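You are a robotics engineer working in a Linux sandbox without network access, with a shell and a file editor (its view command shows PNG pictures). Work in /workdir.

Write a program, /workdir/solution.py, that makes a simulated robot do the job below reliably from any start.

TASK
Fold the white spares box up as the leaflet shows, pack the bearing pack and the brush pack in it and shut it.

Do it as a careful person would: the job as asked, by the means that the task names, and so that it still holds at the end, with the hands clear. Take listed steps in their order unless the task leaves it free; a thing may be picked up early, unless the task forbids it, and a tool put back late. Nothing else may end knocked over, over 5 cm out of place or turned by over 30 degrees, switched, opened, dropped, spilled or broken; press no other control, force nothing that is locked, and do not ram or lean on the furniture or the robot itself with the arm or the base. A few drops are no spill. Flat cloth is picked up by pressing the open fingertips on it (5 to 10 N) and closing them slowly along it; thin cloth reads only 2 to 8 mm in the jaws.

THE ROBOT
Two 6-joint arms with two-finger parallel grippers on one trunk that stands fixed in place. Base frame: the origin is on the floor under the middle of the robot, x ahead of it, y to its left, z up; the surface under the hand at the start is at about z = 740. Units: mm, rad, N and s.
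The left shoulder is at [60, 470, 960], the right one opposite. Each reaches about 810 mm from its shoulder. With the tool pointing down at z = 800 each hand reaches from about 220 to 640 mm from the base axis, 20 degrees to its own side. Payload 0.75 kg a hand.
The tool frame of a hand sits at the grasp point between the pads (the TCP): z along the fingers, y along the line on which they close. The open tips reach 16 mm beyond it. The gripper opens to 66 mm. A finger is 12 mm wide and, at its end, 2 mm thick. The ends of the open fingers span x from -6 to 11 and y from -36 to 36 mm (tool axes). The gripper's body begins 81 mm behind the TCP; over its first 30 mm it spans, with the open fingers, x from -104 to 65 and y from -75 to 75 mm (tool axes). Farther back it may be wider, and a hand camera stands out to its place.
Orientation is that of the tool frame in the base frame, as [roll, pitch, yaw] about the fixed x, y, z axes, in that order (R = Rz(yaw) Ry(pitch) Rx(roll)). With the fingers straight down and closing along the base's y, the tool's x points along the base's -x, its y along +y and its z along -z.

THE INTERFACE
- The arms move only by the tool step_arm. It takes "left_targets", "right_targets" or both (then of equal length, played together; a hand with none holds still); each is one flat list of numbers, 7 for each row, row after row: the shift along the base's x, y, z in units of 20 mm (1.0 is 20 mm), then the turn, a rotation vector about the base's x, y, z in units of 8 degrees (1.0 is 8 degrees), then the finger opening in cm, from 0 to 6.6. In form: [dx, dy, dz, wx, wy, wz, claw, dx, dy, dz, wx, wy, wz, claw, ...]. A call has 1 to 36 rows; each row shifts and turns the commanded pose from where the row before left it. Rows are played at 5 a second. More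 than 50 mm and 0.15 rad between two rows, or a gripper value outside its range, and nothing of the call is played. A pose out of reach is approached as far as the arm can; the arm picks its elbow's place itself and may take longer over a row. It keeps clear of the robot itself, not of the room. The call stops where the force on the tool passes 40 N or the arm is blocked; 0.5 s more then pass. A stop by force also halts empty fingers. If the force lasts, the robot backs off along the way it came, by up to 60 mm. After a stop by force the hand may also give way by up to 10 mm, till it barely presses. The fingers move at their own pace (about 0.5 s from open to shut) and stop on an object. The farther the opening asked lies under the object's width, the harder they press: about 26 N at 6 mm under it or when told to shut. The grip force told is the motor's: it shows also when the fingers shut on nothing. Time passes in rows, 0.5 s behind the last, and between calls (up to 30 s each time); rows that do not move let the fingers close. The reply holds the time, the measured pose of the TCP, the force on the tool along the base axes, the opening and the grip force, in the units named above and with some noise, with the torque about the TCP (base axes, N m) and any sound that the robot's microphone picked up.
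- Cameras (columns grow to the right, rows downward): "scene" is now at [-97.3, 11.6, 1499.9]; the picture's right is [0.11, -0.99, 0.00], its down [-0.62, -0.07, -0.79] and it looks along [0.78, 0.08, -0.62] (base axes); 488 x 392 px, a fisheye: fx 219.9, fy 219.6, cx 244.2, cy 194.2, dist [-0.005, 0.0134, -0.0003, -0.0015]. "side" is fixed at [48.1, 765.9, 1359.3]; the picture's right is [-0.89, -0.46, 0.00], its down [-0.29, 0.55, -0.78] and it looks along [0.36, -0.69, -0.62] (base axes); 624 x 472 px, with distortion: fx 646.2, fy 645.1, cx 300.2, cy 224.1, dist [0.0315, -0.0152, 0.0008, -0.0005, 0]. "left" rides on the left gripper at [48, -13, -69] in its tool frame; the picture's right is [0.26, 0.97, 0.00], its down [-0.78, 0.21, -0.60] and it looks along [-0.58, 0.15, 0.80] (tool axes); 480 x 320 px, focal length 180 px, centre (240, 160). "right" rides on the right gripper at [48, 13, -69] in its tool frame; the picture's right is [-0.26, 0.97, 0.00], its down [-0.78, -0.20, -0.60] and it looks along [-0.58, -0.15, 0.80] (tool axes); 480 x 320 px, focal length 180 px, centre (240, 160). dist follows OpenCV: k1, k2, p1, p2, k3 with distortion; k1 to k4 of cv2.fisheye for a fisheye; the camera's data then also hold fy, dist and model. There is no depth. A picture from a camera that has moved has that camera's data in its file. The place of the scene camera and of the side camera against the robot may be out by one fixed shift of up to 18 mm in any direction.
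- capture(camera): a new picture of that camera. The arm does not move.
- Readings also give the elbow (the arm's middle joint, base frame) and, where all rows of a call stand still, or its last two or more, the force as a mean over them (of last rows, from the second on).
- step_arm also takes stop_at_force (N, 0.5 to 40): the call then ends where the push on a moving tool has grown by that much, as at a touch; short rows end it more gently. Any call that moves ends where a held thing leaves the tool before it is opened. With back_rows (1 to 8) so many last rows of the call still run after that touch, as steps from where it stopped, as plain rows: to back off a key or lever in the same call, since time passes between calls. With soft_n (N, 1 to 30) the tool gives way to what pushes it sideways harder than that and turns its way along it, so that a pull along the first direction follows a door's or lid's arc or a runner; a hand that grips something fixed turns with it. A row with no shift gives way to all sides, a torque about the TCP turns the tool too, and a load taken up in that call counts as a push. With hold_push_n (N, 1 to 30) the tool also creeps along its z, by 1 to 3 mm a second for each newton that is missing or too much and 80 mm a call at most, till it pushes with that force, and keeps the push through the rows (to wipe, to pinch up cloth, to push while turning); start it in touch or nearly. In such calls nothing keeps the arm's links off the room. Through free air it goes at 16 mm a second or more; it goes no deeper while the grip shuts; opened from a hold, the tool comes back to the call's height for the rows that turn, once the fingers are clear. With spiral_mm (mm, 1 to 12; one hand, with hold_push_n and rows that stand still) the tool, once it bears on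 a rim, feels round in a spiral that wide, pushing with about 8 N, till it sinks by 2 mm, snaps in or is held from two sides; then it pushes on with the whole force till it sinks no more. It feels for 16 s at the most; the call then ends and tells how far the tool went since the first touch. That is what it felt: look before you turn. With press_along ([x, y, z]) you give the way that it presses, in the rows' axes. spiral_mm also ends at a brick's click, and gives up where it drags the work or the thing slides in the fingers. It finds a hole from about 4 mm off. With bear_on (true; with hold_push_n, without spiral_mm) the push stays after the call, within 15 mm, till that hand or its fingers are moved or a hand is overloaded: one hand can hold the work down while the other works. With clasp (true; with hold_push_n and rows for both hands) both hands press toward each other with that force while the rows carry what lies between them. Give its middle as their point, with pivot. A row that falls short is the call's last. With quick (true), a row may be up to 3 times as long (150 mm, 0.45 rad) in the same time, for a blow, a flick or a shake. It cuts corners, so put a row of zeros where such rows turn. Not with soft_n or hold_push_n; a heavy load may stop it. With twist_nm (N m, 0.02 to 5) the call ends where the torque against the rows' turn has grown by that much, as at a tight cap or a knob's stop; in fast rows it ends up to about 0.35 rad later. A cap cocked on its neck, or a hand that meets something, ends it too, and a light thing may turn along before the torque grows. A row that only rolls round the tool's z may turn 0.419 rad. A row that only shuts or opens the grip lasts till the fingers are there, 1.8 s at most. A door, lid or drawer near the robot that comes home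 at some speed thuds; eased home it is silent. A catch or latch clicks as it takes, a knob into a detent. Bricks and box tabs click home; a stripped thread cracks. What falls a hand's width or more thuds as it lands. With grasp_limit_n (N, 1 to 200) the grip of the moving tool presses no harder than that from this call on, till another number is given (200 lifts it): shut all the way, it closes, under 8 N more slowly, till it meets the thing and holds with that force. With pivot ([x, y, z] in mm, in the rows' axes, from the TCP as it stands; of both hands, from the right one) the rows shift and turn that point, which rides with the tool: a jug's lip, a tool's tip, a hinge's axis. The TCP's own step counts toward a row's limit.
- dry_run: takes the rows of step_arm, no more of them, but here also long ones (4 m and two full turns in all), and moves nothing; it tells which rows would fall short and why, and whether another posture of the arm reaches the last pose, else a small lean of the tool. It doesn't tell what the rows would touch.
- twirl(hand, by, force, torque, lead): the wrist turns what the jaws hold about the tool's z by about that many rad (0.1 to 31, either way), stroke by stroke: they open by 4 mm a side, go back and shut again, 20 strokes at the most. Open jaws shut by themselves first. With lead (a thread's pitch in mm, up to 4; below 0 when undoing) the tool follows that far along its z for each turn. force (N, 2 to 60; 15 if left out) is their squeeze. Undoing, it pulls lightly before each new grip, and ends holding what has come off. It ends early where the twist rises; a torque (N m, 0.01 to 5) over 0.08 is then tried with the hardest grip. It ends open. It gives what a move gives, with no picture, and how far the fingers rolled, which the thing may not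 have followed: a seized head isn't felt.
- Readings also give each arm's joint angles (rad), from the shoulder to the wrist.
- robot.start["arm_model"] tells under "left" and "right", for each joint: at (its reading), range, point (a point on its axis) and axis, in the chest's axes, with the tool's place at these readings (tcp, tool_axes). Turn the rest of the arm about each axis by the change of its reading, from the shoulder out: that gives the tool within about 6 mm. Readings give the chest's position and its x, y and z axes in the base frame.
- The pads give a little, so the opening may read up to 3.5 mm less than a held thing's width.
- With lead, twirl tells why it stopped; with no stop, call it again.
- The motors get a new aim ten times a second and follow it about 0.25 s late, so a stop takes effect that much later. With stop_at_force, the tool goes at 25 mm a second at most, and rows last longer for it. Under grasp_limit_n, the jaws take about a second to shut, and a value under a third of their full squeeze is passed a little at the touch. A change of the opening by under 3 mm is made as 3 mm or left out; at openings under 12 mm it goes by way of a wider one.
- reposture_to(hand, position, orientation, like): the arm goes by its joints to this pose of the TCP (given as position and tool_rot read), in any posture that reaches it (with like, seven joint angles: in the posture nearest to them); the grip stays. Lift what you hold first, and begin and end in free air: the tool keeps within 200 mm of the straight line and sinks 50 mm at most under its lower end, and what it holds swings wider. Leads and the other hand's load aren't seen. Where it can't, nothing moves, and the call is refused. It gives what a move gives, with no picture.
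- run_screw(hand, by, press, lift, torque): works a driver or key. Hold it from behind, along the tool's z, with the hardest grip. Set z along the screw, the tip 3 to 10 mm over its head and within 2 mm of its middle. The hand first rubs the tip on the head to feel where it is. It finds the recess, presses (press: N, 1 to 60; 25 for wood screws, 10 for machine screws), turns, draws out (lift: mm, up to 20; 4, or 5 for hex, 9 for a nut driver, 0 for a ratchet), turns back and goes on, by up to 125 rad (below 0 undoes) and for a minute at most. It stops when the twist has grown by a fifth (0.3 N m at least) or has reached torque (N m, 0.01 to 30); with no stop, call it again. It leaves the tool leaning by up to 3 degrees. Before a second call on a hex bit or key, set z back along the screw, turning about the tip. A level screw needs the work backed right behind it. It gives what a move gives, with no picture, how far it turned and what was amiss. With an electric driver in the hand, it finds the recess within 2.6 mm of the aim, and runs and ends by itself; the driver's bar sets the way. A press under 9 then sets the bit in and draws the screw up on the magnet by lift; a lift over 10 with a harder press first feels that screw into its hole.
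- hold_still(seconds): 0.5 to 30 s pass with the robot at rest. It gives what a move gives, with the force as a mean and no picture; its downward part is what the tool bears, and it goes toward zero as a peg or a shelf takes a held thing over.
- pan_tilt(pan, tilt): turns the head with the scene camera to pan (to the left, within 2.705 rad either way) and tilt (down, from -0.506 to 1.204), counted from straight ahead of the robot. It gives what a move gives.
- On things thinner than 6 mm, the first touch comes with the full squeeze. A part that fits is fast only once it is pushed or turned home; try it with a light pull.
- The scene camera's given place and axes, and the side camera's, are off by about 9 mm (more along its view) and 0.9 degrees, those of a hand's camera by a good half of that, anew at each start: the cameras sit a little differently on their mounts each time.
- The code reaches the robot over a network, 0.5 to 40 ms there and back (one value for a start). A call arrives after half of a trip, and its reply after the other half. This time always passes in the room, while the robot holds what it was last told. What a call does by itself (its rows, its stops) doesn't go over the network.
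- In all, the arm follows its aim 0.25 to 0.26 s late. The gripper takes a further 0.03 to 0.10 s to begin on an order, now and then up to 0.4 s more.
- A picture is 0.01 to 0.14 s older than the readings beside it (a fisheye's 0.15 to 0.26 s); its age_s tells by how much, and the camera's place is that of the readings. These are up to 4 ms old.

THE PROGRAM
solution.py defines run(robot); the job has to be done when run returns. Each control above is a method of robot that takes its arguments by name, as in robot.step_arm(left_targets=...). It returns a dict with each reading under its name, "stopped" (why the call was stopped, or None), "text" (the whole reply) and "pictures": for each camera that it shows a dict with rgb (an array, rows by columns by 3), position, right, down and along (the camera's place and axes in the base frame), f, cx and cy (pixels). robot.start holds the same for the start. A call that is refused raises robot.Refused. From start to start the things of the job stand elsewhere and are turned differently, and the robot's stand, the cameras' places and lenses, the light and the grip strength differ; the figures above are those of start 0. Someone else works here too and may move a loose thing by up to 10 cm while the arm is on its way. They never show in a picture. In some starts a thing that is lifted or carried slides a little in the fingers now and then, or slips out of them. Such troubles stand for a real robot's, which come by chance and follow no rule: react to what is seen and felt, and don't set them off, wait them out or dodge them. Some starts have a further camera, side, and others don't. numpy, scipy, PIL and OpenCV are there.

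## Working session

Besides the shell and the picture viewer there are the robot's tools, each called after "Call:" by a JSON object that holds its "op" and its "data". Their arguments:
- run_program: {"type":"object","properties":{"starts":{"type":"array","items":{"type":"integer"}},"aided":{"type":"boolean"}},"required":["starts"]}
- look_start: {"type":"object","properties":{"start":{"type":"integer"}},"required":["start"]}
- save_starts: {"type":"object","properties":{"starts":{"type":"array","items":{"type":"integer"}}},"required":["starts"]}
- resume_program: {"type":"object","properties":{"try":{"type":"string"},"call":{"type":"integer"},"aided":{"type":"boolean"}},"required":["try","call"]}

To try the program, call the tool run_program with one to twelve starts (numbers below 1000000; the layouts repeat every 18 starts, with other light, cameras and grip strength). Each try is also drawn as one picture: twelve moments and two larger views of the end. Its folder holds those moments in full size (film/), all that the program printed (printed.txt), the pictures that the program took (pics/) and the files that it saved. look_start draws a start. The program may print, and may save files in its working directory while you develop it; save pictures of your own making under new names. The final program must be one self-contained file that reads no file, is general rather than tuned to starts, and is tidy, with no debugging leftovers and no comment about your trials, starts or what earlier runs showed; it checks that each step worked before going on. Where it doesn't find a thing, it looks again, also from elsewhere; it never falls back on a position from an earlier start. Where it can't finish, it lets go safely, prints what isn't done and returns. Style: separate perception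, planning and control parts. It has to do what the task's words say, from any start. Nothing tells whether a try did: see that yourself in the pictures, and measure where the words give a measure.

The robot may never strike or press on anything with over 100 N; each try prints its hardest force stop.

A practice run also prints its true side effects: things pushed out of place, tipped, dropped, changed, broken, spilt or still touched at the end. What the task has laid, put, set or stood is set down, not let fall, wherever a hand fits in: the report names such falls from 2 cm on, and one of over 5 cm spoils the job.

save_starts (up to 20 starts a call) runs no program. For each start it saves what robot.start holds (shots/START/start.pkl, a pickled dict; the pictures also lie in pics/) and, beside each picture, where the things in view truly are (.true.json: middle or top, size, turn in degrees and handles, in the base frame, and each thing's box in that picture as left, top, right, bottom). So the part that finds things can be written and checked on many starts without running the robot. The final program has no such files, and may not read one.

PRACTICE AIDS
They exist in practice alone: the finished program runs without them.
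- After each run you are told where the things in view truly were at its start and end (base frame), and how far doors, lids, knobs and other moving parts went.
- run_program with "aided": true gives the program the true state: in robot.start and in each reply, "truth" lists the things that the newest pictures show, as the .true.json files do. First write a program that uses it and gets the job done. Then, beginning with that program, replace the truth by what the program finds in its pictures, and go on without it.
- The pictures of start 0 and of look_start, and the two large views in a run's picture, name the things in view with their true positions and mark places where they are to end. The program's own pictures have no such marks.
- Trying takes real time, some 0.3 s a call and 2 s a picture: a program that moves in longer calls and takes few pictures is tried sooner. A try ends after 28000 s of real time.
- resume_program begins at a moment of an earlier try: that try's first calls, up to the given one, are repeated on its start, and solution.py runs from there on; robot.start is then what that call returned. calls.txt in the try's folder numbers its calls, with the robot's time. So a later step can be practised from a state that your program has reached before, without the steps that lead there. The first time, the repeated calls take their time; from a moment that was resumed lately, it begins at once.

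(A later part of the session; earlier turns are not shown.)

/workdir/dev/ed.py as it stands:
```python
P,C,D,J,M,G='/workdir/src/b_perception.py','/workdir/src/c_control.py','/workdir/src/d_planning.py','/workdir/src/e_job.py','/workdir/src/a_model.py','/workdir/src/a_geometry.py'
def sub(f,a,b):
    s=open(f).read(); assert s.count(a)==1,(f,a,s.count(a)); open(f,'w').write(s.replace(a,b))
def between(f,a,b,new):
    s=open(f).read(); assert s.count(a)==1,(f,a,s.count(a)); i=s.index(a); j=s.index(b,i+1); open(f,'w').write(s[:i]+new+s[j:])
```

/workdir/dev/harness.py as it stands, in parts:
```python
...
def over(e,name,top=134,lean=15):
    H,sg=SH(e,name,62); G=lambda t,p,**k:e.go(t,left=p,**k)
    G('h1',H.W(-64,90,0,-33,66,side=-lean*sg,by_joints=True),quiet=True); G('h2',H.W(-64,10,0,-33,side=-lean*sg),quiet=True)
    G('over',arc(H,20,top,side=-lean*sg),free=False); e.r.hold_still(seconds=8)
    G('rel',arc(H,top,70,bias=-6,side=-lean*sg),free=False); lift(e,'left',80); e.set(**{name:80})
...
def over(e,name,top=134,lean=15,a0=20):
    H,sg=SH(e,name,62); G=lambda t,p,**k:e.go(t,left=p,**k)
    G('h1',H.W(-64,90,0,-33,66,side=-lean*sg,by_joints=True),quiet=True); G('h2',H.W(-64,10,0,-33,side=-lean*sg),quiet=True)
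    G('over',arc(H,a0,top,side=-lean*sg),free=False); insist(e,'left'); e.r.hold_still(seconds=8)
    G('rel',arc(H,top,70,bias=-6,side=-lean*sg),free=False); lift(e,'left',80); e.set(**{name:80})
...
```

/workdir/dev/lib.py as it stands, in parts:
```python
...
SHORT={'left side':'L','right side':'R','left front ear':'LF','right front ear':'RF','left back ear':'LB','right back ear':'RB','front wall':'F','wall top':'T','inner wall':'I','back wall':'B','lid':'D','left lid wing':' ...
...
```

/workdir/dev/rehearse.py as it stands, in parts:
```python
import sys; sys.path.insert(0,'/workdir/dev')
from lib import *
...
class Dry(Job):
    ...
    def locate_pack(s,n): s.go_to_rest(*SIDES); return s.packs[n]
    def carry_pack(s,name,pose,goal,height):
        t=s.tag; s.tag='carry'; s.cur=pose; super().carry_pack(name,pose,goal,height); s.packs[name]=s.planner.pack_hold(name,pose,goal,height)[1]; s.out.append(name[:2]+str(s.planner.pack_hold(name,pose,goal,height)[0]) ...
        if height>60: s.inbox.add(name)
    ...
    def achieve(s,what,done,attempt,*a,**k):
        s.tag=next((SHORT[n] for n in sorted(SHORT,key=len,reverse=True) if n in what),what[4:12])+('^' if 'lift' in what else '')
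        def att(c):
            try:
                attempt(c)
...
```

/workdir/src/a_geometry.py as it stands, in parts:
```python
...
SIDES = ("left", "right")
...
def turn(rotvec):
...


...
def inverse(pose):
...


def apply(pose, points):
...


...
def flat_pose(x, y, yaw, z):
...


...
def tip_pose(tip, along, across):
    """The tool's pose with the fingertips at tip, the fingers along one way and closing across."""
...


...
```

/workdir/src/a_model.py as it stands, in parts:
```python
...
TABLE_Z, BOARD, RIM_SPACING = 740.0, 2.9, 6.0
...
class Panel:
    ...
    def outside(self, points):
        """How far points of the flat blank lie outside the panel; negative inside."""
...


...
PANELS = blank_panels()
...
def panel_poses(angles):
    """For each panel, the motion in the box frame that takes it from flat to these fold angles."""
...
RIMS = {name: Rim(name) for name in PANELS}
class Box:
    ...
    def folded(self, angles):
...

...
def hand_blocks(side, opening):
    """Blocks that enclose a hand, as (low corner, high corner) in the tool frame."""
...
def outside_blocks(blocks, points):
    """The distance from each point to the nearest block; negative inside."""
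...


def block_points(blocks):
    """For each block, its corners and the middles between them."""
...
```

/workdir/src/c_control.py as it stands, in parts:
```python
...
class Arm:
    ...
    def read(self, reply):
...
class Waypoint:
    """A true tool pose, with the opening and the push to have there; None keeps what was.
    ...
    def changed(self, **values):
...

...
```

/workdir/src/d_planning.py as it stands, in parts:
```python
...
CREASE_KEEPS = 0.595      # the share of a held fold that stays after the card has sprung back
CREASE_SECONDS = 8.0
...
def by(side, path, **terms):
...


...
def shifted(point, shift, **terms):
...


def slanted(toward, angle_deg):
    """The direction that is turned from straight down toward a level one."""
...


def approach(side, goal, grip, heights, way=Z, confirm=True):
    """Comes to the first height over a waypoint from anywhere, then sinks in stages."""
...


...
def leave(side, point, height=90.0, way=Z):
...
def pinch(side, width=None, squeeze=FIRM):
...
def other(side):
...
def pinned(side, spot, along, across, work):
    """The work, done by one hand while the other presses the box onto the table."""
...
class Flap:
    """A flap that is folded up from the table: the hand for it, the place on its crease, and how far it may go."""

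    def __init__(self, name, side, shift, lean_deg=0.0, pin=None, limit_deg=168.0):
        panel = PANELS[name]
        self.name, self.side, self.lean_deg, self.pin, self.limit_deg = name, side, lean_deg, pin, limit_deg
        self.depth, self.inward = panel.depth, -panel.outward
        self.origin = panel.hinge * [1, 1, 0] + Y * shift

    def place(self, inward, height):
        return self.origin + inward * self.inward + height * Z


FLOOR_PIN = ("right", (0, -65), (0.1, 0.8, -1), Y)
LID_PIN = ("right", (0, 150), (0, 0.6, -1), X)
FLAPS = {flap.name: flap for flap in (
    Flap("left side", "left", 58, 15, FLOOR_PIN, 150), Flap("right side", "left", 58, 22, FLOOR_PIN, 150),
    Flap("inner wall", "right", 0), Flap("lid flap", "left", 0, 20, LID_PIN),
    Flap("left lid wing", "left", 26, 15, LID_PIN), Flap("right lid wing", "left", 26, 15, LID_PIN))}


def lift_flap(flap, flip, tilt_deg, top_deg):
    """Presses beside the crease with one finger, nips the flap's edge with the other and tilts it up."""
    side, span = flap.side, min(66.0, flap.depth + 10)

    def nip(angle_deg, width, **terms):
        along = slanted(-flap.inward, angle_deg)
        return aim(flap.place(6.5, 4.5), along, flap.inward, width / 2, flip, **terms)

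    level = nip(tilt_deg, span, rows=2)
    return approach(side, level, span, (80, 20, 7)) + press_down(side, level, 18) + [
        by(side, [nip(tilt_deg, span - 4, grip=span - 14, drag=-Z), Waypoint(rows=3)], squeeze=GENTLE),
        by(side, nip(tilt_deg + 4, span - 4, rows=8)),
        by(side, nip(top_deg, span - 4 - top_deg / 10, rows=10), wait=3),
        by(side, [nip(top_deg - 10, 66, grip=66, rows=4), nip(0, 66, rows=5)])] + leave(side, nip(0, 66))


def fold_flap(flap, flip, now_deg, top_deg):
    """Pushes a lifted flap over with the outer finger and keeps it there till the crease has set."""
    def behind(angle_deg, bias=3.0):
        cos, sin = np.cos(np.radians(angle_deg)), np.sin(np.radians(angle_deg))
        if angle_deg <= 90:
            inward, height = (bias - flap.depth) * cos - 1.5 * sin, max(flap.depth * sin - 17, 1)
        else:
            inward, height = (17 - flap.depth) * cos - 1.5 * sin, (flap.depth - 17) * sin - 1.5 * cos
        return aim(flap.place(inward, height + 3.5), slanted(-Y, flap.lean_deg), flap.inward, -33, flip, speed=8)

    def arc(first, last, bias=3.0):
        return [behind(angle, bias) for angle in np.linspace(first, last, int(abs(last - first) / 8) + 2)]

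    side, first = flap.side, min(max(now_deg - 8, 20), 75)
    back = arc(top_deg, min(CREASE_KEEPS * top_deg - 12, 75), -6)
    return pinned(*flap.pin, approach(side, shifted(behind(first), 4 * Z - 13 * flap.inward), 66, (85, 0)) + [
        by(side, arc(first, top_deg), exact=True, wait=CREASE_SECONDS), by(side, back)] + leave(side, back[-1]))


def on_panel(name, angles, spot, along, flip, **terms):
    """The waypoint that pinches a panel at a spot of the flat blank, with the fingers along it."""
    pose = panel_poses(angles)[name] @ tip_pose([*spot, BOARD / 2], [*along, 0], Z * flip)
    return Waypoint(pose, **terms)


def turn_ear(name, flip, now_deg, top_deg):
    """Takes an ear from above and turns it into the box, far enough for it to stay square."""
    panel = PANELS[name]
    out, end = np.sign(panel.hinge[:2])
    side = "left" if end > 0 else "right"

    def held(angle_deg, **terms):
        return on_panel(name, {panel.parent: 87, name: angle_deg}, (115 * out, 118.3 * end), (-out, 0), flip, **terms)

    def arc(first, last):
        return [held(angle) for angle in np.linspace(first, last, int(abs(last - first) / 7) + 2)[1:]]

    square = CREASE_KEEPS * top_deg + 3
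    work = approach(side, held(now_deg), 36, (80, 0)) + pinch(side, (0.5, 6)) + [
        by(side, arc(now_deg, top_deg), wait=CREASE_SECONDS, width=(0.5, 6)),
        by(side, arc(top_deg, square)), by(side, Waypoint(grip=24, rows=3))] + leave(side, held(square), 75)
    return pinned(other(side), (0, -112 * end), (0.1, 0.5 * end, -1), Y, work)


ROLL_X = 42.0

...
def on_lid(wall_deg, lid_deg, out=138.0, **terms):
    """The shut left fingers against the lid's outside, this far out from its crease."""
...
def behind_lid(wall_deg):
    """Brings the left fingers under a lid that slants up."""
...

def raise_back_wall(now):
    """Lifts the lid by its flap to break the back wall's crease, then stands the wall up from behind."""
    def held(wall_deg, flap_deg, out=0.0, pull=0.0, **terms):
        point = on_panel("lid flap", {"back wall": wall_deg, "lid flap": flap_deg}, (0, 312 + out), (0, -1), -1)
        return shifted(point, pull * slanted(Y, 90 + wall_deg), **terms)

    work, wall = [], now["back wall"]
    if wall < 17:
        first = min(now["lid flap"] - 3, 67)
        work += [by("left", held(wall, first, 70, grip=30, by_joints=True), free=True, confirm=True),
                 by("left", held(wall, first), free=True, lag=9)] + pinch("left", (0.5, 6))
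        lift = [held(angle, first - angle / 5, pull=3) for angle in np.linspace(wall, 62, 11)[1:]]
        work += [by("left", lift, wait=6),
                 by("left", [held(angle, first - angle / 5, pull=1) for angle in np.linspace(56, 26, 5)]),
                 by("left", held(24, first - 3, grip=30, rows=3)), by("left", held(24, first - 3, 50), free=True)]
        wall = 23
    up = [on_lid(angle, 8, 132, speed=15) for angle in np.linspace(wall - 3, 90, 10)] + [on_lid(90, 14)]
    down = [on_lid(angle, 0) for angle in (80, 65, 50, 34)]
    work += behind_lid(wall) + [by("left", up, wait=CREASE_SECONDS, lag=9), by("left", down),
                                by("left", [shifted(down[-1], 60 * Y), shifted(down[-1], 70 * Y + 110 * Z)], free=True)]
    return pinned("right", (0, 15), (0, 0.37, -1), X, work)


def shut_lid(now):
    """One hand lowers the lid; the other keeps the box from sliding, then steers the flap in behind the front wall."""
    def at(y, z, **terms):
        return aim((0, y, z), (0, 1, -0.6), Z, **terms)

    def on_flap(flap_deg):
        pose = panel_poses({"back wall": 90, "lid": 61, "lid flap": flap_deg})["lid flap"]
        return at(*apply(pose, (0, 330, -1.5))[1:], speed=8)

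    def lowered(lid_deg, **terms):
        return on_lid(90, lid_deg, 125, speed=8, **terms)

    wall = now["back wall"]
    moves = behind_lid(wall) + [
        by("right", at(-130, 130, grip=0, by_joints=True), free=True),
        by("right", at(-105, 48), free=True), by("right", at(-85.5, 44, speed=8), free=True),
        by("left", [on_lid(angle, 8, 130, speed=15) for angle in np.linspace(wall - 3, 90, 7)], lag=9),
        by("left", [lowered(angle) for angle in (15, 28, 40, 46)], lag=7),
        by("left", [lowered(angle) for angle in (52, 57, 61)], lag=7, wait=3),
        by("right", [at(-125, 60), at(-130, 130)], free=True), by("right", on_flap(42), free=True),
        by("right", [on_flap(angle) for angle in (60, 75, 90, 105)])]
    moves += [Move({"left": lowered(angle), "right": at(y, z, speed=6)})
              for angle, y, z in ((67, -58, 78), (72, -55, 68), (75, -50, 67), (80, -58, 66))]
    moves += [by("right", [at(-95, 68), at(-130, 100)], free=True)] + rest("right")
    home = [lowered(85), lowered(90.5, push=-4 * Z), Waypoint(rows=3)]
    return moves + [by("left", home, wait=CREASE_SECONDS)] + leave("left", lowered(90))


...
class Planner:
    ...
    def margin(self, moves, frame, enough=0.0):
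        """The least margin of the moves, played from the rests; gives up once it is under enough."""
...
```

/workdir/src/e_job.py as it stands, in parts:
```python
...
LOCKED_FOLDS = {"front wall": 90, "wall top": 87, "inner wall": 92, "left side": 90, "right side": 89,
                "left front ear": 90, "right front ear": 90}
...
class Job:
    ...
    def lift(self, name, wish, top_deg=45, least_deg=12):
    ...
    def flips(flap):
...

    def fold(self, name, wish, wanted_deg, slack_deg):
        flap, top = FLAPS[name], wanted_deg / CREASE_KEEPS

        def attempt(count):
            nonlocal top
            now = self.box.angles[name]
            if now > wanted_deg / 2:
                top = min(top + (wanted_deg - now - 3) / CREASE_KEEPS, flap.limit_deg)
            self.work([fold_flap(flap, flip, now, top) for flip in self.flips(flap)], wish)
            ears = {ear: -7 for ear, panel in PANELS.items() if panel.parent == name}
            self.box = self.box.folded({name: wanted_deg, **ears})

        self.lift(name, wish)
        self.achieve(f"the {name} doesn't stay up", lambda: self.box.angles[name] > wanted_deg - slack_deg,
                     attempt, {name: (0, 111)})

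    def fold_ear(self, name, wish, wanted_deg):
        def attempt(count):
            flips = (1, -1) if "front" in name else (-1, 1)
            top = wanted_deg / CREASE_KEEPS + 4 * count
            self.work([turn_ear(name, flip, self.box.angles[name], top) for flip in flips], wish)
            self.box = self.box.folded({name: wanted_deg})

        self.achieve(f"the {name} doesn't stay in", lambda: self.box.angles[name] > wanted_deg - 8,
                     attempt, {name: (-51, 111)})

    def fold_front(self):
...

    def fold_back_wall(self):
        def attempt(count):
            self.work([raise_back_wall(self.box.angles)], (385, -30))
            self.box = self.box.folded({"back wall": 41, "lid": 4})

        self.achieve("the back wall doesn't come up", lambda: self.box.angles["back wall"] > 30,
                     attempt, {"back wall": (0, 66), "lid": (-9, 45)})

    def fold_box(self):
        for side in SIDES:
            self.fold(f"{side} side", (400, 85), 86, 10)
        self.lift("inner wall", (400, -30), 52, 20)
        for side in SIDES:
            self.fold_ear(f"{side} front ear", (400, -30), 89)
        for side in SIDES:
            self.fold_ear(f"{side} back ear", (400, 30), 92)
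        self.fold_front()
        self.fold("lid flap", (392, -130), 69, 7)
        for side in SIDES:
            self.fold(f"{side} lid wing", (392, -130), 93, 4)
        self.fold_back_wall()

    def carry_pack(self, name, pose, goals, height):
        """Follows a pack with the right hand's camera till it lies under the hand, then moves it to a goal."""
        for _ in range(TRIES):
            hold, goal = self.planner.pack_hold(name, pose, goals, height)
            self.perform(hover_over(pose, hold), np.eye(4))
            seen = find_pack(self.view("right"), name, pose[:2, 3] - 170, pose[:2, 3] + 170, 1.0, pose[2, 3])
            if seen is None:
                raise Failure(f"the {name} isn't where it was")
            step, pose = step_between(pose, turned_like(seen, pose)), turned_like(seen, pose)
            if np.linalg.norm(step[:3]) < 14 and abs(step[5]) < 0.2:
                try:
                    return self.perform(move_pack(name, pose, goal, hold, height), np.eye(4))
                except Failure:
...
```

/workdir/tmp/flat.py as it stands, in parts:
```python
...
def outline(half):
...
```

```bash
cd /workdir && cat > tmp/e60.py <<'EOF'
import sys; sys.path.insert(0,'/workdir/dev')
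from ed import *
between(D,'LID_PIN = ','def lift_flap','''FLAPS = {flap.name: flap for flap in (
    Flap("left side", "left", 58, 15), Flap("right side", "left", 58, 22),
    Flap("inner wall", "right", 0), Flap("lid flap", "left", 0))}


''')
sub(D,'FLOOR_PIN = ("right", (0, -65), (0.1, 0.8, -1), Y)\n','')
sub(D,'''    """A flap that is folded up from the table: the hand for it, the place on its crease, and how far it may go."""

    def __init__(self, name, side, shift, lean_deg=0.0, pin=None, limit_deg=168.0):
        panel = PANELS[name]
        self.name, self.side, self.lean_deg, self.pin, self.limit_deg = name, side, lean_deg, pin, limit_deg
''','''    """A flap that is lifted from the table: the hand for it, the place on its crease and the hand's lean."""

    def __init__(self, name, side, shift, lean_deg=0.0):
        panel = PANELS[name]
        self.name, self.side, self.lean_deg = name, side, lean_deg
''')
sub(D,'''    return pinned(*flap.pin, approach(side, shifted(behind(first), 4 * Z - 13 * flap.inward), 66, (85, 0)) + [
        by(side, arc(first, top_deg), exact=True, wait=CREASE_SECONDS), by(side, back)] + leave(side, back[-1]))
''','''    work = approach(side, shifted(behind(first), 4 * Z - 13 * flap.inward), 66, (85, 0)) + [
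        by(side, arc(first, top_deg), exact=True, wait=CREASE_SECONDS), by(side, back)] + leave(side, back[-1])
    return pinned(other(side), (0, -65), (0.1, 0.8, -1), Y, work)
''')
between(D,'def raise_back_wall','def shut_lid','''def on_lid_flap(wall_deg, lid_deg, flap_deg, pull=0.0, lean_deg=0.0, **terms):
    """The left jaws on the lid's flap, from its end. They pull the lid straight by this many mm."""
    angles = {"back wall": wall_deg, "lid": lid_deg, "lid flap": flap_deg}
    point = on_panel("lid flap", angles, (0, 312), (turn(Z * np.radians(lean_deg)) @ -Y)[:2], -1)
    return shifted(point, pull * slanted(Y, 90 + wall_deg + lid_deg), **terms)


def raise_back_wall(now):
    """Lifts the lid by its flap to break the back wall's crease, then stands the wall up from behind."""
    def lifted(wall_deg, pull, **terms):
        return on_lid_flap(wall_deg, 0, 48 - wall_deg / 8, pull, **terms)

    work, wall = [], now["back wall"]
    if wall < 17:
        scoop, loose = shifted(lifted(wall, 0), 4 * Z), on_lid_flap(24, 0, 36, grip=30, rows=3)
        work += approach("left", shifted(scoop, 32 * Y), 44, (70, 0)) + [
            by("left", scoop.changed(speed=10)), by("left", lifted(wall, 0, grip=10, rows=3)), *pinch("left", (0.5, 6)),
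            by("left", [lifted(angle, 3) for angle in np.linspace(wall, 62, 11)[1:]], wait=6),
            by("left", [lifted(angle, 1) for angle in np.linspace(56, 26, 5)]),
            by("left", loose), *leave("left", loose, 50, -loose.pose[:3, 2])]
        wall = 23
    up = [on_lid(angle, 8, 132, speed=15) for angle in np.linspace(wall - 3, 90, 10)] + [on_lid(90, 14)]
    down = [on_lid(angle, 0) for angle in (80, 65, 50, 34)]
    work += behind_lid(wall) + [by("left", up, wait=CREASE_SECONDS, lag=9), by("left", down),
                                by("left", [shifted(down[-1], 60 * Y), shifted(down[-1], 70 * Y + 110 * Z)], free=True)]
    return pinned("right", (0, 15), (0, 0.37, -1), X, work)


def turn_wing(name, now, flip):
    """Takes a wing from the end of the raised lid and turns it up as far as the lid leaves room for the fingers."""
    out = np.sign(PANELS[name].hinge[0])

    def held(angle_deg):
        return on_panel(name, {**now, name: angle_deg}, (112 * out, 254), (-0.36 * out, -1), flip)

    first, last = held(now[name]), held(77)
    return approach("left", first, 40, (75, 0), -first.pose[:3, 2]) + pinch("left", (0.5, 6)) + [
        by("left", sweep(held, now[name], 125), wait=5, width=(0.5, 7)), by("left", sweep(held, 125, 77)),
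        by("left", Waypoint(grip=24, rows=3))] + leave("left", last, 75, -last.pose[:3, 2])


def crimp_wing(name, now, flip, top_deg):
    """Moves the open jaws in astride the lid and a wing that stands up, till they hold the wing far over."""
    lid, out = panel_poses(now)["lid"], np.sign(PANELS[name].hinge[0])

    def astride(inward, behind, width):
        pose = lid @ tip_pose([(77 - inward) * out, 252, width / 2 - behind], -Y, Z * flip)
        return Waypoint(pose, grip=width, speed=6)

    last_width = BOARD + PANELS[name].depth * np.sin(np.radians(top_deg))
    way = [astride(*stage) for stage in ((-48, 12, 42), (-12, 10, 38), (4, 2, 29), (22, 1.5, 24))]
    return approach("left", way[0], 42, (75, 0), lid[:3, 1]) + [
        by("left", way[1:] + [astride(42, 1.5, 24)], sliding=True),
        by("left", [astride(42, 1.5, last_width), Waypoint(rows=3)], sliding=True, wait=CREASE_SECONDS),
        by("left", way[::-1], sliding=True)] + leave("left", way[0], 75, lid[:3, 1])


def fold_wing(name, now, flips, top_deg):
    """Folds a wing of the raised lid, in two stages unless it stands up already."""
    work = turn_wing(name, now, flips[0]) if now[name] < 55 else []
    return pinned("right", (0, 0), (0, 0.45, -1), X, work + crimp_wing(name, now, flips[1], top_deg))


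def fold_lid_flap(now, lean_deg, top_deg):
    """Takes the flap of the raised lid and turns it in."""
    def held(angle_deg, pull=1.5):
        return on_lid_flap(now["back wall"], now["lid"], angle_deg, pull, lean_deg)

    square = CREASE_KEEPS * top_deg + 3
    first, last = held(now["lid flap"], 0), held(square, 0)
    work = approach("left", first, 40, (75, 0), -first.pose[:3, 2]) + pinch("left", (0.5, 6)) + [
        by("left", sweep(held, now["lid flap"], top_deg), wait=CREASE_SECONDS, width=(0.5, 7)),
        by("left", sweep(held, top_deg, square)),
        by("left", Waypoint(grip=24, rows=3))] + leave("left", last, 60, -last.pose[:3, 2])
    return pinned("right", (0, -45), (0, 0.7, -1), X, work)


''')
between(D,'def turn_ear','ROLL_X = ','''def sweep(waypoint_at, first_deg, last_deg):
    """Waypoints every few degrees, from just after the first angle to the last."""
    count = int(abs(last_deg - first_deg) / 7) + 2
    return [waypoint_at(angle) for angle in np.linspace(first_deg, last_deg, count)[1:]]


def turn_ear(name, flip, now_deg, top_deg):
    """Takes an ear from above and turns it into the box, far enough for it to stay square."""
    panel = PANELS[name]
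    out, end = np.sign(panel.hinge[:2])
    side = "left" if end > 0 else "right"

    def held(angle_deg):
        return on_panel(name, {panel.parent: 87, name: angle_deg}, (115 * out, 118.3 * end), (-out, 0), flip)

    square = CREASE_KEEPS * top_deg + 3
    work = approach(side, held(now_deg), 36, (80, 0)) + pinch(side, (0.5, 6)) + [
        by(side, sweep(held, now_deg, top_deg), wait=CREASE_SECONDS, width=(0.5, 6)),
        by(side, sweep(held, top_deg, square)), by(side, Waypoint(grip=24, rows=3))] + leave(side, held(square), 75)
    return pinned(other(side), (0, -112 * end), (0.1, 0.5 * end, -1), Y, work)


''')
sub(D,'''def on_panel(name, angles, spot, along, flip, **terms):
    """The waypoint that pinches a panel at a spot of the flat blank, with the fingers along it."""
    pose = panel_poses(angles)[name] @ tip_pose([*spot, BOARD / 2], [*along, 0], Z * flip)
    return Waypoint(pose, **terms)
''','''def on_panel(name, angles, spot, along, flip):
    """The waypoint that pinches a panel at a spot of the flat blank, with the fingers along it."""
    return Waypoint(panel_poses(angles)[name] @ tip_pose([*spot, BOARD / 2], [*along, 0], Z * flip))
''')
between(J,'    def fold(self','    def fold_ear','''    def set_crease(self, name, wanted_deg, slack_deg, limit_deg, bend):
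        """Bends a panel over by bend(angle), each time as much farther as it has stayed short, up to a limit."""
        top = wanted_deg / CREASE_KEEPS

        def attempt(count):
            nonlocal top
            if self.box.angles[name] > 0.85 * wanted_deg - slack_deg and count:
                top = min(top + (wanted_deg - self.box.angles[name] - 3) / CREASE_KEEPS, limit_deg)
            bend(top)
            ears = {ear: -7 for ear, panel in PANELS.items() if panel.parent == name}
            self.box = self.box.folded({name: wanted_deg, **ears})

        self.achieve(f"the {name} doesn't stay up", lambda: self.box.angles[name] > wanted_deg - slack_deg,
                     attempt, {name: (0, 111)})

    def fold_side(self, name):
        flap, wish = FLAPS[name], (400, 85)
        self.lift(name, wish)
        self.set_crease(name, 86, 10, 150, lambda top: self.work(
            [fold_flap(flap, flip, self.box.angles[name], top) for flip in self.flips(flap)], wish))

''')
between(J,'    def fold_back_wall','    def carry_pack','''    def fold_back_wall(self):
        def attempt(count):
            if self.box.angles["back wall"] < 17:
                self.lift("lid flap", (392, -130), 52, 18)
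            self.work([raise_back_wall(self.box.angles)], (385, -30))
            self.box = self.box.folded({"back wall": 41, "lid": 4, "lid flap": 28})

        self.achieve("the back wall doesn't come up", lambda: self.box.angles["back wall"] > 30,
                     attempt, {"back wall": (0, 66), "lid": (-9, 45)})

    def fold_wing(self, name):
        self.set_crease(name, 93, 4, 168, lambda top: self.work(
            [fold_wing(name, self.box.angles, flips, top) for flips in itertools.product((1, -1), repeat=2)],
            (385, -30)))

    def fold_lid_flap(self):
        self.set_crease("lid flap", 69, 7, 125, lambda top: self.work(
            [fold_lid_flap(self.box.angles, lean_deg, top) for lean_deg in (0, 20, 35)], (385, -30)))

    def fold_box(self):
        for side in SIDES:
            self.fold_side(f"{side} side")
        self.lift("inner wall", (400, -30), 52, 20)
        for side in SIDES:
            self.fold_ear(f"{side} front ear", (400, -30), 89)
        for side in SIDES:
            self.fold_ear(f"{side} back ear", (400, 30), 92)
        self.fold_front()
        self.fold_back_wall()
        for side in SIDES:
            self.fold_wing(f"{side} lid wing")
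        self.fold_lid_flap()

''')
EOF
python tmp/e60.py
cat > dev/clr.py <<'EOF'
import sys; sys.path.insert(0,'/workdir/dev')
from lib import *
def surf(name):
    p=PANELS[name]; lo,hi=p.outline.min(0),p.outline.max(0)
    g=np.array([(x,y) for x in np.arange(lo[0],hi[0]+1,3) for y in np.arange(lo[1],hi[1]+1,3)]); g=g[p.outside(g)<=0]
    g=np.vstack([g,RIMS[name].points[:,:2]])
    return np.vstack([np.c_[g,np.full(len(g),z)] for z in (0,BOARD)])
SURF={n:surf(n) for n in PANELS}
def clear(pose,grip,angles,side='left'):
    ps=panel_poses(angles); b=hand_blocks(side,grip); out={}
    for n in SHORT:
        out[SHORT[n]]=outside_blocks(b,apply(inverse(pose)@ps[n],SURF[n])).min()
    out['table']=apply(pose,block_points(b)).reshape(-1,3)[:,2].min()
    return ' '.join(f'{k}={v:.0f}' for k,v in out.items() if v<12)
BASE={**dict.fromkeys(PANELS,0.0),**LOCKED_FOLDS,'left back ear':92,'right back ear':92,'back wall':41,'lid':4,'lid flap':28}
EOF
cat > tmp/t20.py <<'EOF'
exec(open('/workdir/dev/clr.py').read())
n='right lid wing'
for flip in (1,-1):
    print('turn',flip)
    for a in (0,30,60,77,100,115,125):
        A={**BASE,n:a,'left lid wing':93}; p=on_panel(n,A,(112,254),(-0.36,-1),flip).pose
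        print(a,clear(p,3,A),'| open',clear(p,40 if a==0 else 24,A) if a in(0,77) else '')
    print('crimp'); lid=panel_poses(BASE)['lid']
    for u,b,w,a in ((-48,12,42,72),(-12,10,38,90),(4,2,29,115),(22,1.5,24,145),(42,1.5,21,158)):
        A={**BASE,n:a,'left lid wing':93}
        print(u,clear(lid@tip_pose([77-u,252,w/2-b],-Y,Z*flip),w,A))
for lean in (0,20,35):
    print('flap',lean)
    for a in (28,60,72,90,116,125):
        A={**BASE,n:93,'left lid wing':93,'lid flap':a}; print(a,clear(on_lid_flap(41,4,a,0,lean).pose,3,A))
print('scoop')
A={**BASE,'back wall':0,'lid':0,'lid flap':25}
s=shifted(on_lid_flap(0,0,48),4*Z)
for d in (32,20,10,0): print(d,clear(shifted(s,d*Y).pose,44,A))
EOF
python tmp/t20.py; python dev/rehearse.py 0 1
```

```text
turn 1
0 RW=0 | open 
30 RW=0 | open 
60 RW=0 | open 
77 RW=0 K=12 | open RW=11 K=12
100 RW=0 K=3 | open 
115 RW=0 K=-5 | open 
125 D=7 RW=0 K=-10 | open 
crimp
-48 
-12 D=11 RW=-2 K=9
4 D=2 RW=-2 K=6
22 D=2 RW=-1 K=3
42 D=2 RW=-1 K=0
turn -1
0 RW=0 | open 
30 RW=0 | open 
60 RW=0 | open 
77 RW=0 K=12 | open RW=11 K=12
100 RW=0 K=3 | open 
115 RW=0 K=-5 | open 
125 D=7 RW=0 K=-10 | open 
crimp
-48 K=3
-12 D=11 RW=-2 K=2
4 D=2 RW=-2 K=2
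22 D=2 RW=-1 K=2
42 D=2 RW=-1 K=0
flap 0
28 K=0
60 K=0
72 K=0
90 K=0
116 K=0
125 K=0
flap 20
28 K=0
60 K=0
72 K=0
90 K=0
116 K=0
125 D=11 LW=5 K=0
flap 35
28 K=0
60 K=0
72 K=0
90 K=0
116 LW=-2 K=0
125 D=10 LW=-9 K=0
scoop
32 table=4
20 table=4
10 K=8 table=4
0 K=1 table=4
0 (426.0,119.0,740.0,-10.1) near 244.0 right -500.0 far 612.0 The box is folded, packed and shut.
sim 975s cpu 5s be(0, 1)(320.0,-370.0,740.0,0.0) br(0, 1)(460.0,-370.0,740.0,0.0) [I^>385,-45,0] [RB>400,30,0] [F>385,10,0] [LW>385,-30,-10] [RW>385,-30,0] be(0, 1)(385.0,-46.0,742.9,-0.0) br(8, 1)(385.0,9.0,742.9,-0.0)
     
1 (449.0,91.0,740.0,4.5) near 336.0 right -504.0 far 704.0 The box is folded, packed and shut.
sim 983s cpu 5s be(0, 1)(406.0,-370.0,740.0,0.0) br(24, 1)(546.0,-370.0,740.0,-22.9) [L^>475,115,4] [R^>400,85,0] [I^>400,-60,0] [RB>400,30,0] [F>445,-20,-10] [RW>400,-30,0] be(0, 1)(400.0,-46.0,742.9,0.0) br(8, 1)(400.0,9.0,742.9,0.0)
     
```

```bash
cd /workdir && cat > tmp/t20.py <<'EOF'
exec(open('/workdir/dev/clr.py').read())
n='right lid wing'
for spot,t in (((112,254),0.36),((112,254),0.5),((112,254),0.6),((112,254),0.75),((110,256),0.75),((112,252),0.5),((110,254),1.0)):
    print(spot,t,[clear(on_panel(n,{**BASE,n:a},spot,(-t,-1),1).pose,3,{**BASE,n:a}) for a in (100,115,120,125,130,135)])
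EOF
python tmp/t20.py
cat > tmp/t21.py <<'EOF'
import sys; sys.path.insert(0,'/workdir/dev')
from rehearse import *
exec(open('/workdir/dev/clr.py').read().split('from lib import *')[1])
d=Dry(0); P=d.planner; P.table.far[:]=800; P.table.near=244
def mp(title,variants):
    print(title)
    for yaw in (-15,0,15):
        print(' yaw',yaw,' y=',list(range(-150,151,50)))
        for x in (350,385,420,455,490):
            print('  ',x,' '.join('%5.0f'%max(P.margin(m,flat_pose(x,y,np.radians(yaw),740),-20) for m in variants) for y in range(-150,151,50)))
for n in ('left lid wing','right lid wing'):
    mp(n,[fold_wing(n,BASE,f,157) for f in itertools.product((1,-1),repeat=2)])
for l in (0,20): mp('flap %d'%l,[fold_lid_flap(BASE,l,116)])
mp('back',[raise_back_wall({**BASE,'back wall':0})])
EOF
python tmp/t21.py
```

```text
(112, 254) 0.36 ['RW=0 K=3', 'RW=0 K=-5', 'D=10 RW=0 K=-7', 'D=7 RW=0 K=-10', 'D=4 RW=0 K=-10', 'D=2 RW=0 K=-10']
(112, 254) 0.5 ['RW=0 K=11', 'RW=0 K=1', 'RW=0 K=-1', 'D=11 RW=0 K=-4', 'D=8 RW=0 K=-7', 'D=4 RW=0 K=-9']
(112, 254) 0.6 ['RW=0', 'RW=0 K=6', 'RW=0 K=3', 'RW=0 K=-1', 'D=10 RW=0 K=-5', 'D=6 RW=0 K=-10']
(112, 254) 0.75 ['RW=0', 'RW=0 K=11', 'RW=0 K=5', 'RW=0 K=-0', 'RW=0 K=-5', 'D=9 RW=0 K=-11']
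(110, 256) 0.75 ['RW=0', 'RW=0 K=9', 'RW=0 K=5', 'RW=0 K=0', 'D=12 RW=0 K=-5', 'D=8 RW=0 K=-11']
(112, 252) 0.5 ['RW=0 K=12', 'RW=0 K=2', 'RW=0 K=-1', 'D=11 RW=0 K=-3', 'D=8 RW=0 K=-6', 'D=4 RW=0 K=-10']
(110, 254) 1.0 ['RW=0', 'RW=0', 'RW=0 K=9', 'RW=0 K=0', 'RW=0 K=-5', 'D=11 RW=0 K=-11']
left lid wing
 yaw -15  y= [-150, -100, -50, 0, 50, 100, 150]
   350    -1     3     8    16    22    13  -inf
   385     6    10    15    23    24     7  -inf
   420    12    17    22    29    16    -4  -inf
   455    18    22    28    22     7  -inf  -inf
   490    -9    17    24    12  -inf  -inf  -inf
 yaw 0  y= [-150, -100, -50, 0, 50, 100, 150]
   350   -20   -24   -22   -20   -13   -16  -inf
   385   -25   -22   -21   -12     0     2  -inf
   420   -20   -20   -14    -5     6  -inf  -inf
   455   -19   -14    -8     1    -0  -inf  -inf
   490   -13    -8    -2     5  -inf  -inf  -inf
 yaw 15  y= [-150, -100, -50, 0, 50, 100, 150]
   350   -21   -22   -17    -8    -4   -33  -inf
   385   -23   -16    -9    -3   -10  -inf  -inf
   420   -17   -11    -6   -12  -inf  -inf  -inf
   455   -11    -7   -13   -19  -inf  -inf  -inf
   490    -9   -13   -19  -inf  -inf  -inf  -inf
right lid wing
 yaw -15  y= [-150, -100, -50, 0, 50, 100, 150]
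   350  -inf  -inf  -inf  -inf  -inf    -9  -inf
   385  -inf  -inf  -inf  -inf  -inf  -inf  -inf
   420  -inf  -inf  -inf  -inf  -inf  -inf  -inf
   455  -inf  -inf  -inf  -inf  -inf  -inf  -inf
   490  -inf  -inf  -inf  -inf  -inf  -inf  -inf
 yaw 0  y= [-150, -100, -50, 0, 50, 100, 150]
   350    16    17    21    28    27    11  -inf
   385     6    24    29    32    20     2  -inf
   420  -inf    -7     5    14    11  -inf  -inf
   455  -inf  -inf  -inf  -inf  -inf  -inf  -inf
   490  -inf  -inf  -inf  -inf  -inf  -inf  -inf
 yaw 15  y= [-150, -100, -50, 0, 50, 100, 150]
   350     2     8     8     7    10     4  -inf
   385     7    13    12    12    14  -inf  -inf
   420    13    18    17    17     3  -inf  -inf
   455    19    24    22     9  -inf  -inf  -inf
   490     6    22    11    -7  -inf  -inf  -inf
flap 0
 yaw -15  y= [-150, -100, -50, 0, 50, 100, 150]
   350  -inf  -inf    -7    -6    -7    -2     8
   385  -inf  -inf  -inf    -1    -1     5    15
   420  -inf  -inf  -inf     2     7    13    10
   455  -inf  -inf  -inf  -inf    11    17     0
   490  -inf  -inf  -inf  -inf    -6     8  -inf
 yaw 0  y= [-150, -100, -50, 0, 50, 100, 150]
   350  -inf  -inf  -inf    -7     7    18    17
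   385  -inf  -inf  -inf  -inf     4    17    10
   420  -inf  -inf  -inf  -inf     2    15     0
   455  -inf  -inf  -inf  -inf    -2     7  -inf
   490  -inf  -inf  -inf  -inf    -8    -7  -inf
 yaw 15  y= [-150, -100, -50, 0, 50, 100, 150]
   350  -inf  -inf  -inf  -inf    -4     8     6
   385  -inf  -inf  -inf  -inf  -inf     4    -6
   420  -inf  -inf  -inf  -inf  -inf     1  -inf
   455  -inf  -inf  -inf  -inf  -inf  -inf  -inf
   490  -inf  -inf  -inf  -inf  -inf  -inf  -inf
flap 20
 yaw -15  y= [-150, -100, -50, 0, 50, 100, 150]
   350  -inf     4    -2    -6    -7    -2     8
   385  -inf    -1     2    -1    -1     5    15
   420  -inf  -inf     6     5     7    13    10
   455  -inf  -inf     4    12    15    17     0
   490  -inf  -inf  -inf    14    20     8  -inf
 yaw 0  y= [-150, -100, -50, 0, 50, 100, 150]
   350  -inf  -inf     5    15    16    19    17
   385  -inf  -inf     6    19    23    23    10
   420  -inf  -inf     5    19    27    16     0
   455  -inf  -inf    -4    19    20     7  -inf
   490  -inf  -inf  -inf     9    10    -7  -inf
 yaw 15  y= [-150, -100, -50, 0, 50, 100, 150]
   350  -inf  -inf  -inf    -2    11    20     6
   385  -inf  -inf  -inf    -3    11    12    -6
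   420  -inf  -inf  -inf    -4    10     2  -inf
   455  -inf  -inf  -inf    -6     6  -inf  -inf
   490  -inf  -inf  -inf  -inf  -inf  -inf  -inf
back
 yaw -15  y= [-150, -100, -50, 0, 50, 100, 150]
   350  -inf    11    20    25    16     3  -inf
   385  -inf    -9    22    22    15  -inf  -inf
   420  -inf  -inf     4    14     6  -inf  -inf
   455  -inf  -inf  -inf     4  -inf  -inf  -inf
   490  -inf  -inf  -inf  -inf  -inf  -inf  -inf
 yaw 0  y= [-150, -100, -50, 0, 50, 100, 150]
   350    -7     3     2     2     3    -1  -inf
   385  -inf    14    13    13    12  -inf  -inf
   420  -inf    -7    24    19     1  -inf  -inf
   455  -inf  -inf     6     9  -inf  -inf  -inf
   490  -inf  -inf  -inf    -6  -inf  -inf  -inf
 yaw 15  y= [-150, -100, -50, 0, 50, 100, 150]
   350   -31  -inf  -inf  -inf  -inf  -inf  -inf
   385  -inf  -inf  -inf  -inf  -inf  -inf  -inf
   420  -inf  -inf  -inf  -inf  -inf  -inf  -inf
   455  -inf  -inf    -8    -7  -inf  -inf  -inf
   490  -inf  -inf     2  -inf  -inf  -inf  -inf
```

```bash
cd /workdir && cat > tmp/e61.py <<'EOF'
import sys; sys.path.insert(0,'/workdir/dev')
from ed import *
between(D,'def turn_wing','def crimp_wing','''def turn_wing(name, now, flip, slant_deg):
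    """Takes a wing of the raised lid by its far corner and turns it up as far as there is room for the fingers."""
    out = np.sign(PANELS[name].hinge[0])
    along = turn(-Z * out * np.radians(slant_deg)) @ -Y

    def held(angle_deg):
        return on_panel(name, {**now, name: angle_deg}, [117 * out, 268] + 16 * along[:2], along[:2], flip)

    first, last = held(now[name]), held(70)
    return approach("left", first, 40, (75, 0), -first.pose[:3, 2]) + pinch("left", (0.5, 6)) + [
        by("left", sweep(held, now[name], 112), wait=5, width=(0.5, 7)), by("left", sweep(held, 112, 70)),
        by("left", Waypoint(grip=24, rows=3))] + leave("left", last, 75, -last.pose[:3, 2])


''')
sub(D,'def fold_wing(name, now, flips, top_deg):','def fold_wing(name, now, flips, slant_deg, top_deg):')
sub(D,'turn_wing(name, now, flips[0]) if','turn_wing(name, now, flips[0], slant_deg) if')
sub(J,'''[fold_wing(name, self.box.angles, flips, top) for flips in itertools.product((1, -1), repeat=2)],
            (385, -30)))''','''[fold_wing(name, self.box.angles, flips, slant_deg, top)
             for slant_deg in (65, 22) for flips in itertools.product((1, -1), repeat=2)], (385, 0)))''')
EOF
python tmp/e61.py
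cat > tmp/t21.py <<'EOF'
import sys; sys.path.insert(0,'/workdir/dev')
from rehearse import *
exec(open('/workdir/dev/clr.py').read().split('from lib import *')[1])
d=Dry(0); P=d.planner; P.table.far[:]=800; P.table.near=244
def mp(title,variants,yaws=(-10,0,10)):
    print(title,'   y=',list(range(-100,101,50)),'yaws',yaws)
    for x in (350,385,420,455):
        print('  ',x,' | '.join(' '.join('%4.0f'%max(P.margin(m,flat_pose(x,y,np.radians(yaw),740),-20) for m in variants) for y in range(-100,101,50)) for yaw in yaws))
if __name__=='__main__':
  for n,ts in (('left lid wing',(55,65,75)),('right lid wing',(22,28))):
    for t in ts: mp(n+str(t),[fold_wing(n,BASE,f,t,157) for f in itertools.product((1,-1),repeat=2)])
  for n in ('left lid wing','right lid wing'):
    for f in (1,-1): mp('crimp '+n+str(f),[fold_wing(n,{**BASE,n:70},(f,f),0,157)])
  mp('shut',[shut_lid(BASE)])
EOF
python tmp/t21.py
```

```text
left lid wing55    y= [-100, -50, 0, 50, 100] yaws (-10, 0, 10)
   350  -17  -17  -30 -inf -inf |  -17  -17  -17  -21  -28 |  -17  -17  -17  -17  -17
   385  -17  -17  -22 -inf -inf |  -17  -17  -17  -26 -inf |  -17  -17  -17  -17  -17
   420   -8   -8  -18 -inf -inf |  -17  -17  -17  -26 -inf |  -17  -17  -17  -17 -inf
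   455   -5    4 -inf -inf -inf |  -10  -10  -10  -18 -inf |  -17  -17  -17 -inf -inf
left lid wing65    y= [-100, -50, 0, 50, 100] yaws (-10, 0, 10)
   350  -34  -34  -34 -inf -inf |  -34  -34  -34  -34  -22 |  -34  -34  -34  -34  -34
   385  -34  -34  -34 -inf -inf |  -34  -34  -34  -34  -23 |  -34  -34  -34  -34  -34
   420  -22  -22  -22  -37 -inf |  -34  -34  -34  -34 -inf |  -34  -34  -34  -34 -inf
   455 -inf  -12  -12 -inf -inf |  -22  -22  -22  -22 -inf |  -29  -29  -29 -inf -inf
left lid wing75    y= [-100, -50, 0, 50, 100] yaws (-10, 0, 10)
   350  -33  -33  -33  -33 -inf |  -33  -33  -33  -33  -22 |  -33  -33  -33  -33  -33
   385  -33  -33  -33  -33 -inf |  -33  -33  -33  -33  -21 |  -33  -33  -33  -33  -33
   420 -inf  -33  -33  -33 -inf | -inf  -33  -33  -33 -inf |  -33  -33  -33  -33 -inf
   455 -inf -inf  -33  -33 -inf | -inf  -33  -33  -33 -inf | -inf  -33  -33 -inf -inf
right lid wing22    y= [-100, -50, 0, 50, 100] yaws (-10, 0, 10)
   350 -inf -inf    2   10   13 |   17   21   28   27   11 |   19   26   27   23    7
   385 -inf -inf -inf -inf -inf |   17   29   32   20    2 |   24   31   29   16   -4
   420 -inf -inf -inf -inf -inf | -inf   -4    4    9 -inf |   29   32   21    6 -inf
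   455 -inf -inf -inf -inf -inf | -inf -inf -inf -inf -inf |   22   24   12 -inf -inf
right lid wing28    y= [-100, -50, 0, 50, 100] yaws (-10, 0, 10)
   350 -inf -inf -inf -inf -inf |   17   21   28   27   11 |   19   26   32   23    7
   385 -inf -inf -inf -inf -inf |   -9    4   13   18    2 |   24   31   29   16   -4
   420 -inf -inf -inf -inf -inf | -inf -inf -inf -inf -inf |   27   32   21    6 -inf
   455 -inf -inf -inf -inf -inf | -inf -inf -inf -inf -inf |    2   12   12 -inf -inf
crimp left lid wing1    y= [-100, -50, 0, 50, 100] yaws (-10, 0, 10)
   350    7   12   19   29   14 |   -1    7    4  -21  -23 | -inf -inf -inf -inf  -24
   385   14   19   26   23    6 |    3   12   22   12    2 | -inf -inf -inf  -14  -24
   420   11   21   28   15   -6 |    4   14   24   11 -inf | -inf   -7    2    5 -inf
   455    6   16   20    5 -inf |    5   15   17   -0 -inf | -inf   -2    8 -inf -inf
crimp left lid wing-1    y= [-100, -50, 0, 50, 100] yaws (-10, 0, 10)
   350    7   12   19   29   14 |   14   20   20   20   11 |  -10   -3    4   -1   -4
   385   14   19   26   23    6 |   20   28   32   20    2 |   -5    3   12   16   -4
   420   22   27   28   15   -6 |   26   33   25   11 -inf |    1    9   18    6 -inf
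   455   30   31   20    5 -inf |   31   28   17   -0 -inf |    7   14   12 -inf -inf
crimp right lid wing1    y= [-100, -50, 0, 50, 100] yaws (-10, 0, 10)
   350 -inf    0    9   17   14 |   -6    4   13   21   11 |   -6    4   14   22    7
   385 -inf   -6    3   11    6 | -inf   -1    8   16    2 | -inf    1   10   16   -4
   420 -inf -inf   -6    2   -6 | -inf   -6    2   10 -inf | -inf   -4    5    6 -inf
   455 -inf -inf -inf -inf -inf | -inf -inf   -5   -0 -inf | -inf -inf   -0 -inf -inf
crimp right lid wing-1    y= [-100, -50, 0, 50, 100] yaws (-10, 0, 10)
   350    7   12   19   29   14 |   17   21   28   27   11 |   19   26   35   23    7
   385   14   19   26   23    6 |   24   29   32   20    2 |   24   31   29   16   -4
   420   -4   14   23   15   -6 |   32   35   25   11 -inf |   29   32   21    6 -inf
   455 -inf -inf  -10   -4 -inf |   23   28   17   -0 -inf |   33   24   12 -inf -inf
shut    y= [-100, -50, 0, 50, 100] yaws (-10, 0, 10)
   350    7    7    7    7    7 |    7    7    7    7    7 |   -3   -5   -5   -2    1
   385    2    7    7    7    7 |    7    7    7    7    7 |    6    5    5    7    7
   420 -inf    7    7    7    7 |   -8    7    7    7    7 |    1    7    7    7    7
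   455 -inf   -4    7    7    7 | -inf    7    7    7    7 | -inf    7    7    7    7
```

```bash
cd /workdir && cat > tmp/t22.py <<'EOF'
exec(open('/workdir/tmp/t21.py').read().split("if __name__")[0])
for n,ts in (('left lid wing',(8,15,22)),):
    for t in ts: mp(n+str(t),[fold_wing(n,BASE,f,t,157) for f in itertools.product((1,-1),repeat=2)],(-8,-4,0))
mp('right22',[fold_wing('right lid wing',BASE,f,22,157) for f in itertools.product((1,-1),repeat=2)],(-8,-4,0))
n='right lid wing'
for t in (8,15,22):
  for c in ((117,268),(120,267)):
    al=turn(-Z*np.radians(t))@-Y
    print(t,c,[clear(on_panel(n,{**BASE,n:a},np.array(c)+16*al[:2],al[:2],1).pose,3,{**BASE,n:a}) for a in (80,90,100,105,112)])
EOF
python tmp/t22.py
```

```text
left lid wing8    y= [-100, -50, 0, 50, 100] yaws (-8, -4, 0)
   350    9   14   21   28   14 |    6   13   23   28   13 |   -4    3   12   19   11
   385   16   21   28   22    5 |   12   20   29   21    4 |    2   10   19   20    2
   420   24   29   27   14   -7 |   18   25   26   13 -inf |    8   16   24   11 -inf
   455   32   30   20    4 -inf |   24   29   18    2 -inf |   14   21   17   -0 -inf
left lid wing15    y= [-100, -50, 0, 50, 100] yaws (-8, -4, 0)
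   350   -1    6   16   28   14 |  -12   -5    5   18   13 |  -22  -16   -7    6   -3
   385    5   12   21   22    5 |   -5    2   12   21    4 |  -15   -8    1   13    2
   420   11   18   26   14   -7 |    1    9   17   13 -inf |   -9   -2    7   11 -inf
   455   17   23   20    4 -inf |    7   14   18    2 -inf |   -2    4   13   -0 -inf
left lid wing22    y= [-100, -50, 0, 50, 100] yaws (-8, -4, 0)
   350  -19  -12   -3   11   14 |  -28  -21  -14   -1    1 |  -19 -inf  -22  -21  -21
   385  -12   -5    4   16    5 |  -23  -15   -7    5    4 |  -21  -24  -18   -6    2
   420   -6    1   10   14   -7 |  -16   -9   -0   11 -inf |  -22  -19  -11   -0 -inf
   455    0    7   15    4 -inf |  -10   -3    5    2 -inf |  -19  -13   -5   -0 -inf
right22    y= [-100, -50, 0, 50, 100] yaws (-8, -4, 0)
   350 -inf    4   16   23   14 |   13   17   24   28   13 |   17   21   28   27   11
   385 -inf -inf -inf -inf   -9 | -inf    0   10   15    4 |   17   29   32   20    2
   420 -inf -inf -inf -inf -inf | -inf -inf -inf -inf -inf | -inf   -4    4    9 -inf
   455 -inf -inf -inf -inf -inf | -inf -inf -inf -inf -inf | -inf -inf -inf -inf -inf
8 (117, 268) ['RW=0 K=-1', 'RW=0 K=-4', 'RW=0 K=-8', 'RW=0 K=-10', 'D=11 RW=0 K=-10']
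8 (120, 267) ['RW=0 K=2', 'RW=0 K=-1', 'RW=0 K=-5', 'RW=0 K=-7', 'RW=0 K=-9']
15 (117, 268) ['RW=0 K=6', 'RW=0 K=3', 'RW=0 K=-2', 'RW=0 K=-4', 'RW=0 K=-6']
15 (120, 267) ['RW=0 K=10', 'RW=0 K=6', 'RW=0 K=1', 'RW=0 K=-1', 'RW=0 K=-4']
22 (117, 268) ['RW=0', 'RW=0 K=10', 'RW=0 K=5', 'RW=0 K=2', 'RW=0 K=-1']
22 (120, 267) ['RW=0', 'RW=0', 'RW=0 K=8', 'RW=0 K=5', 'RW=0 K=1']
```

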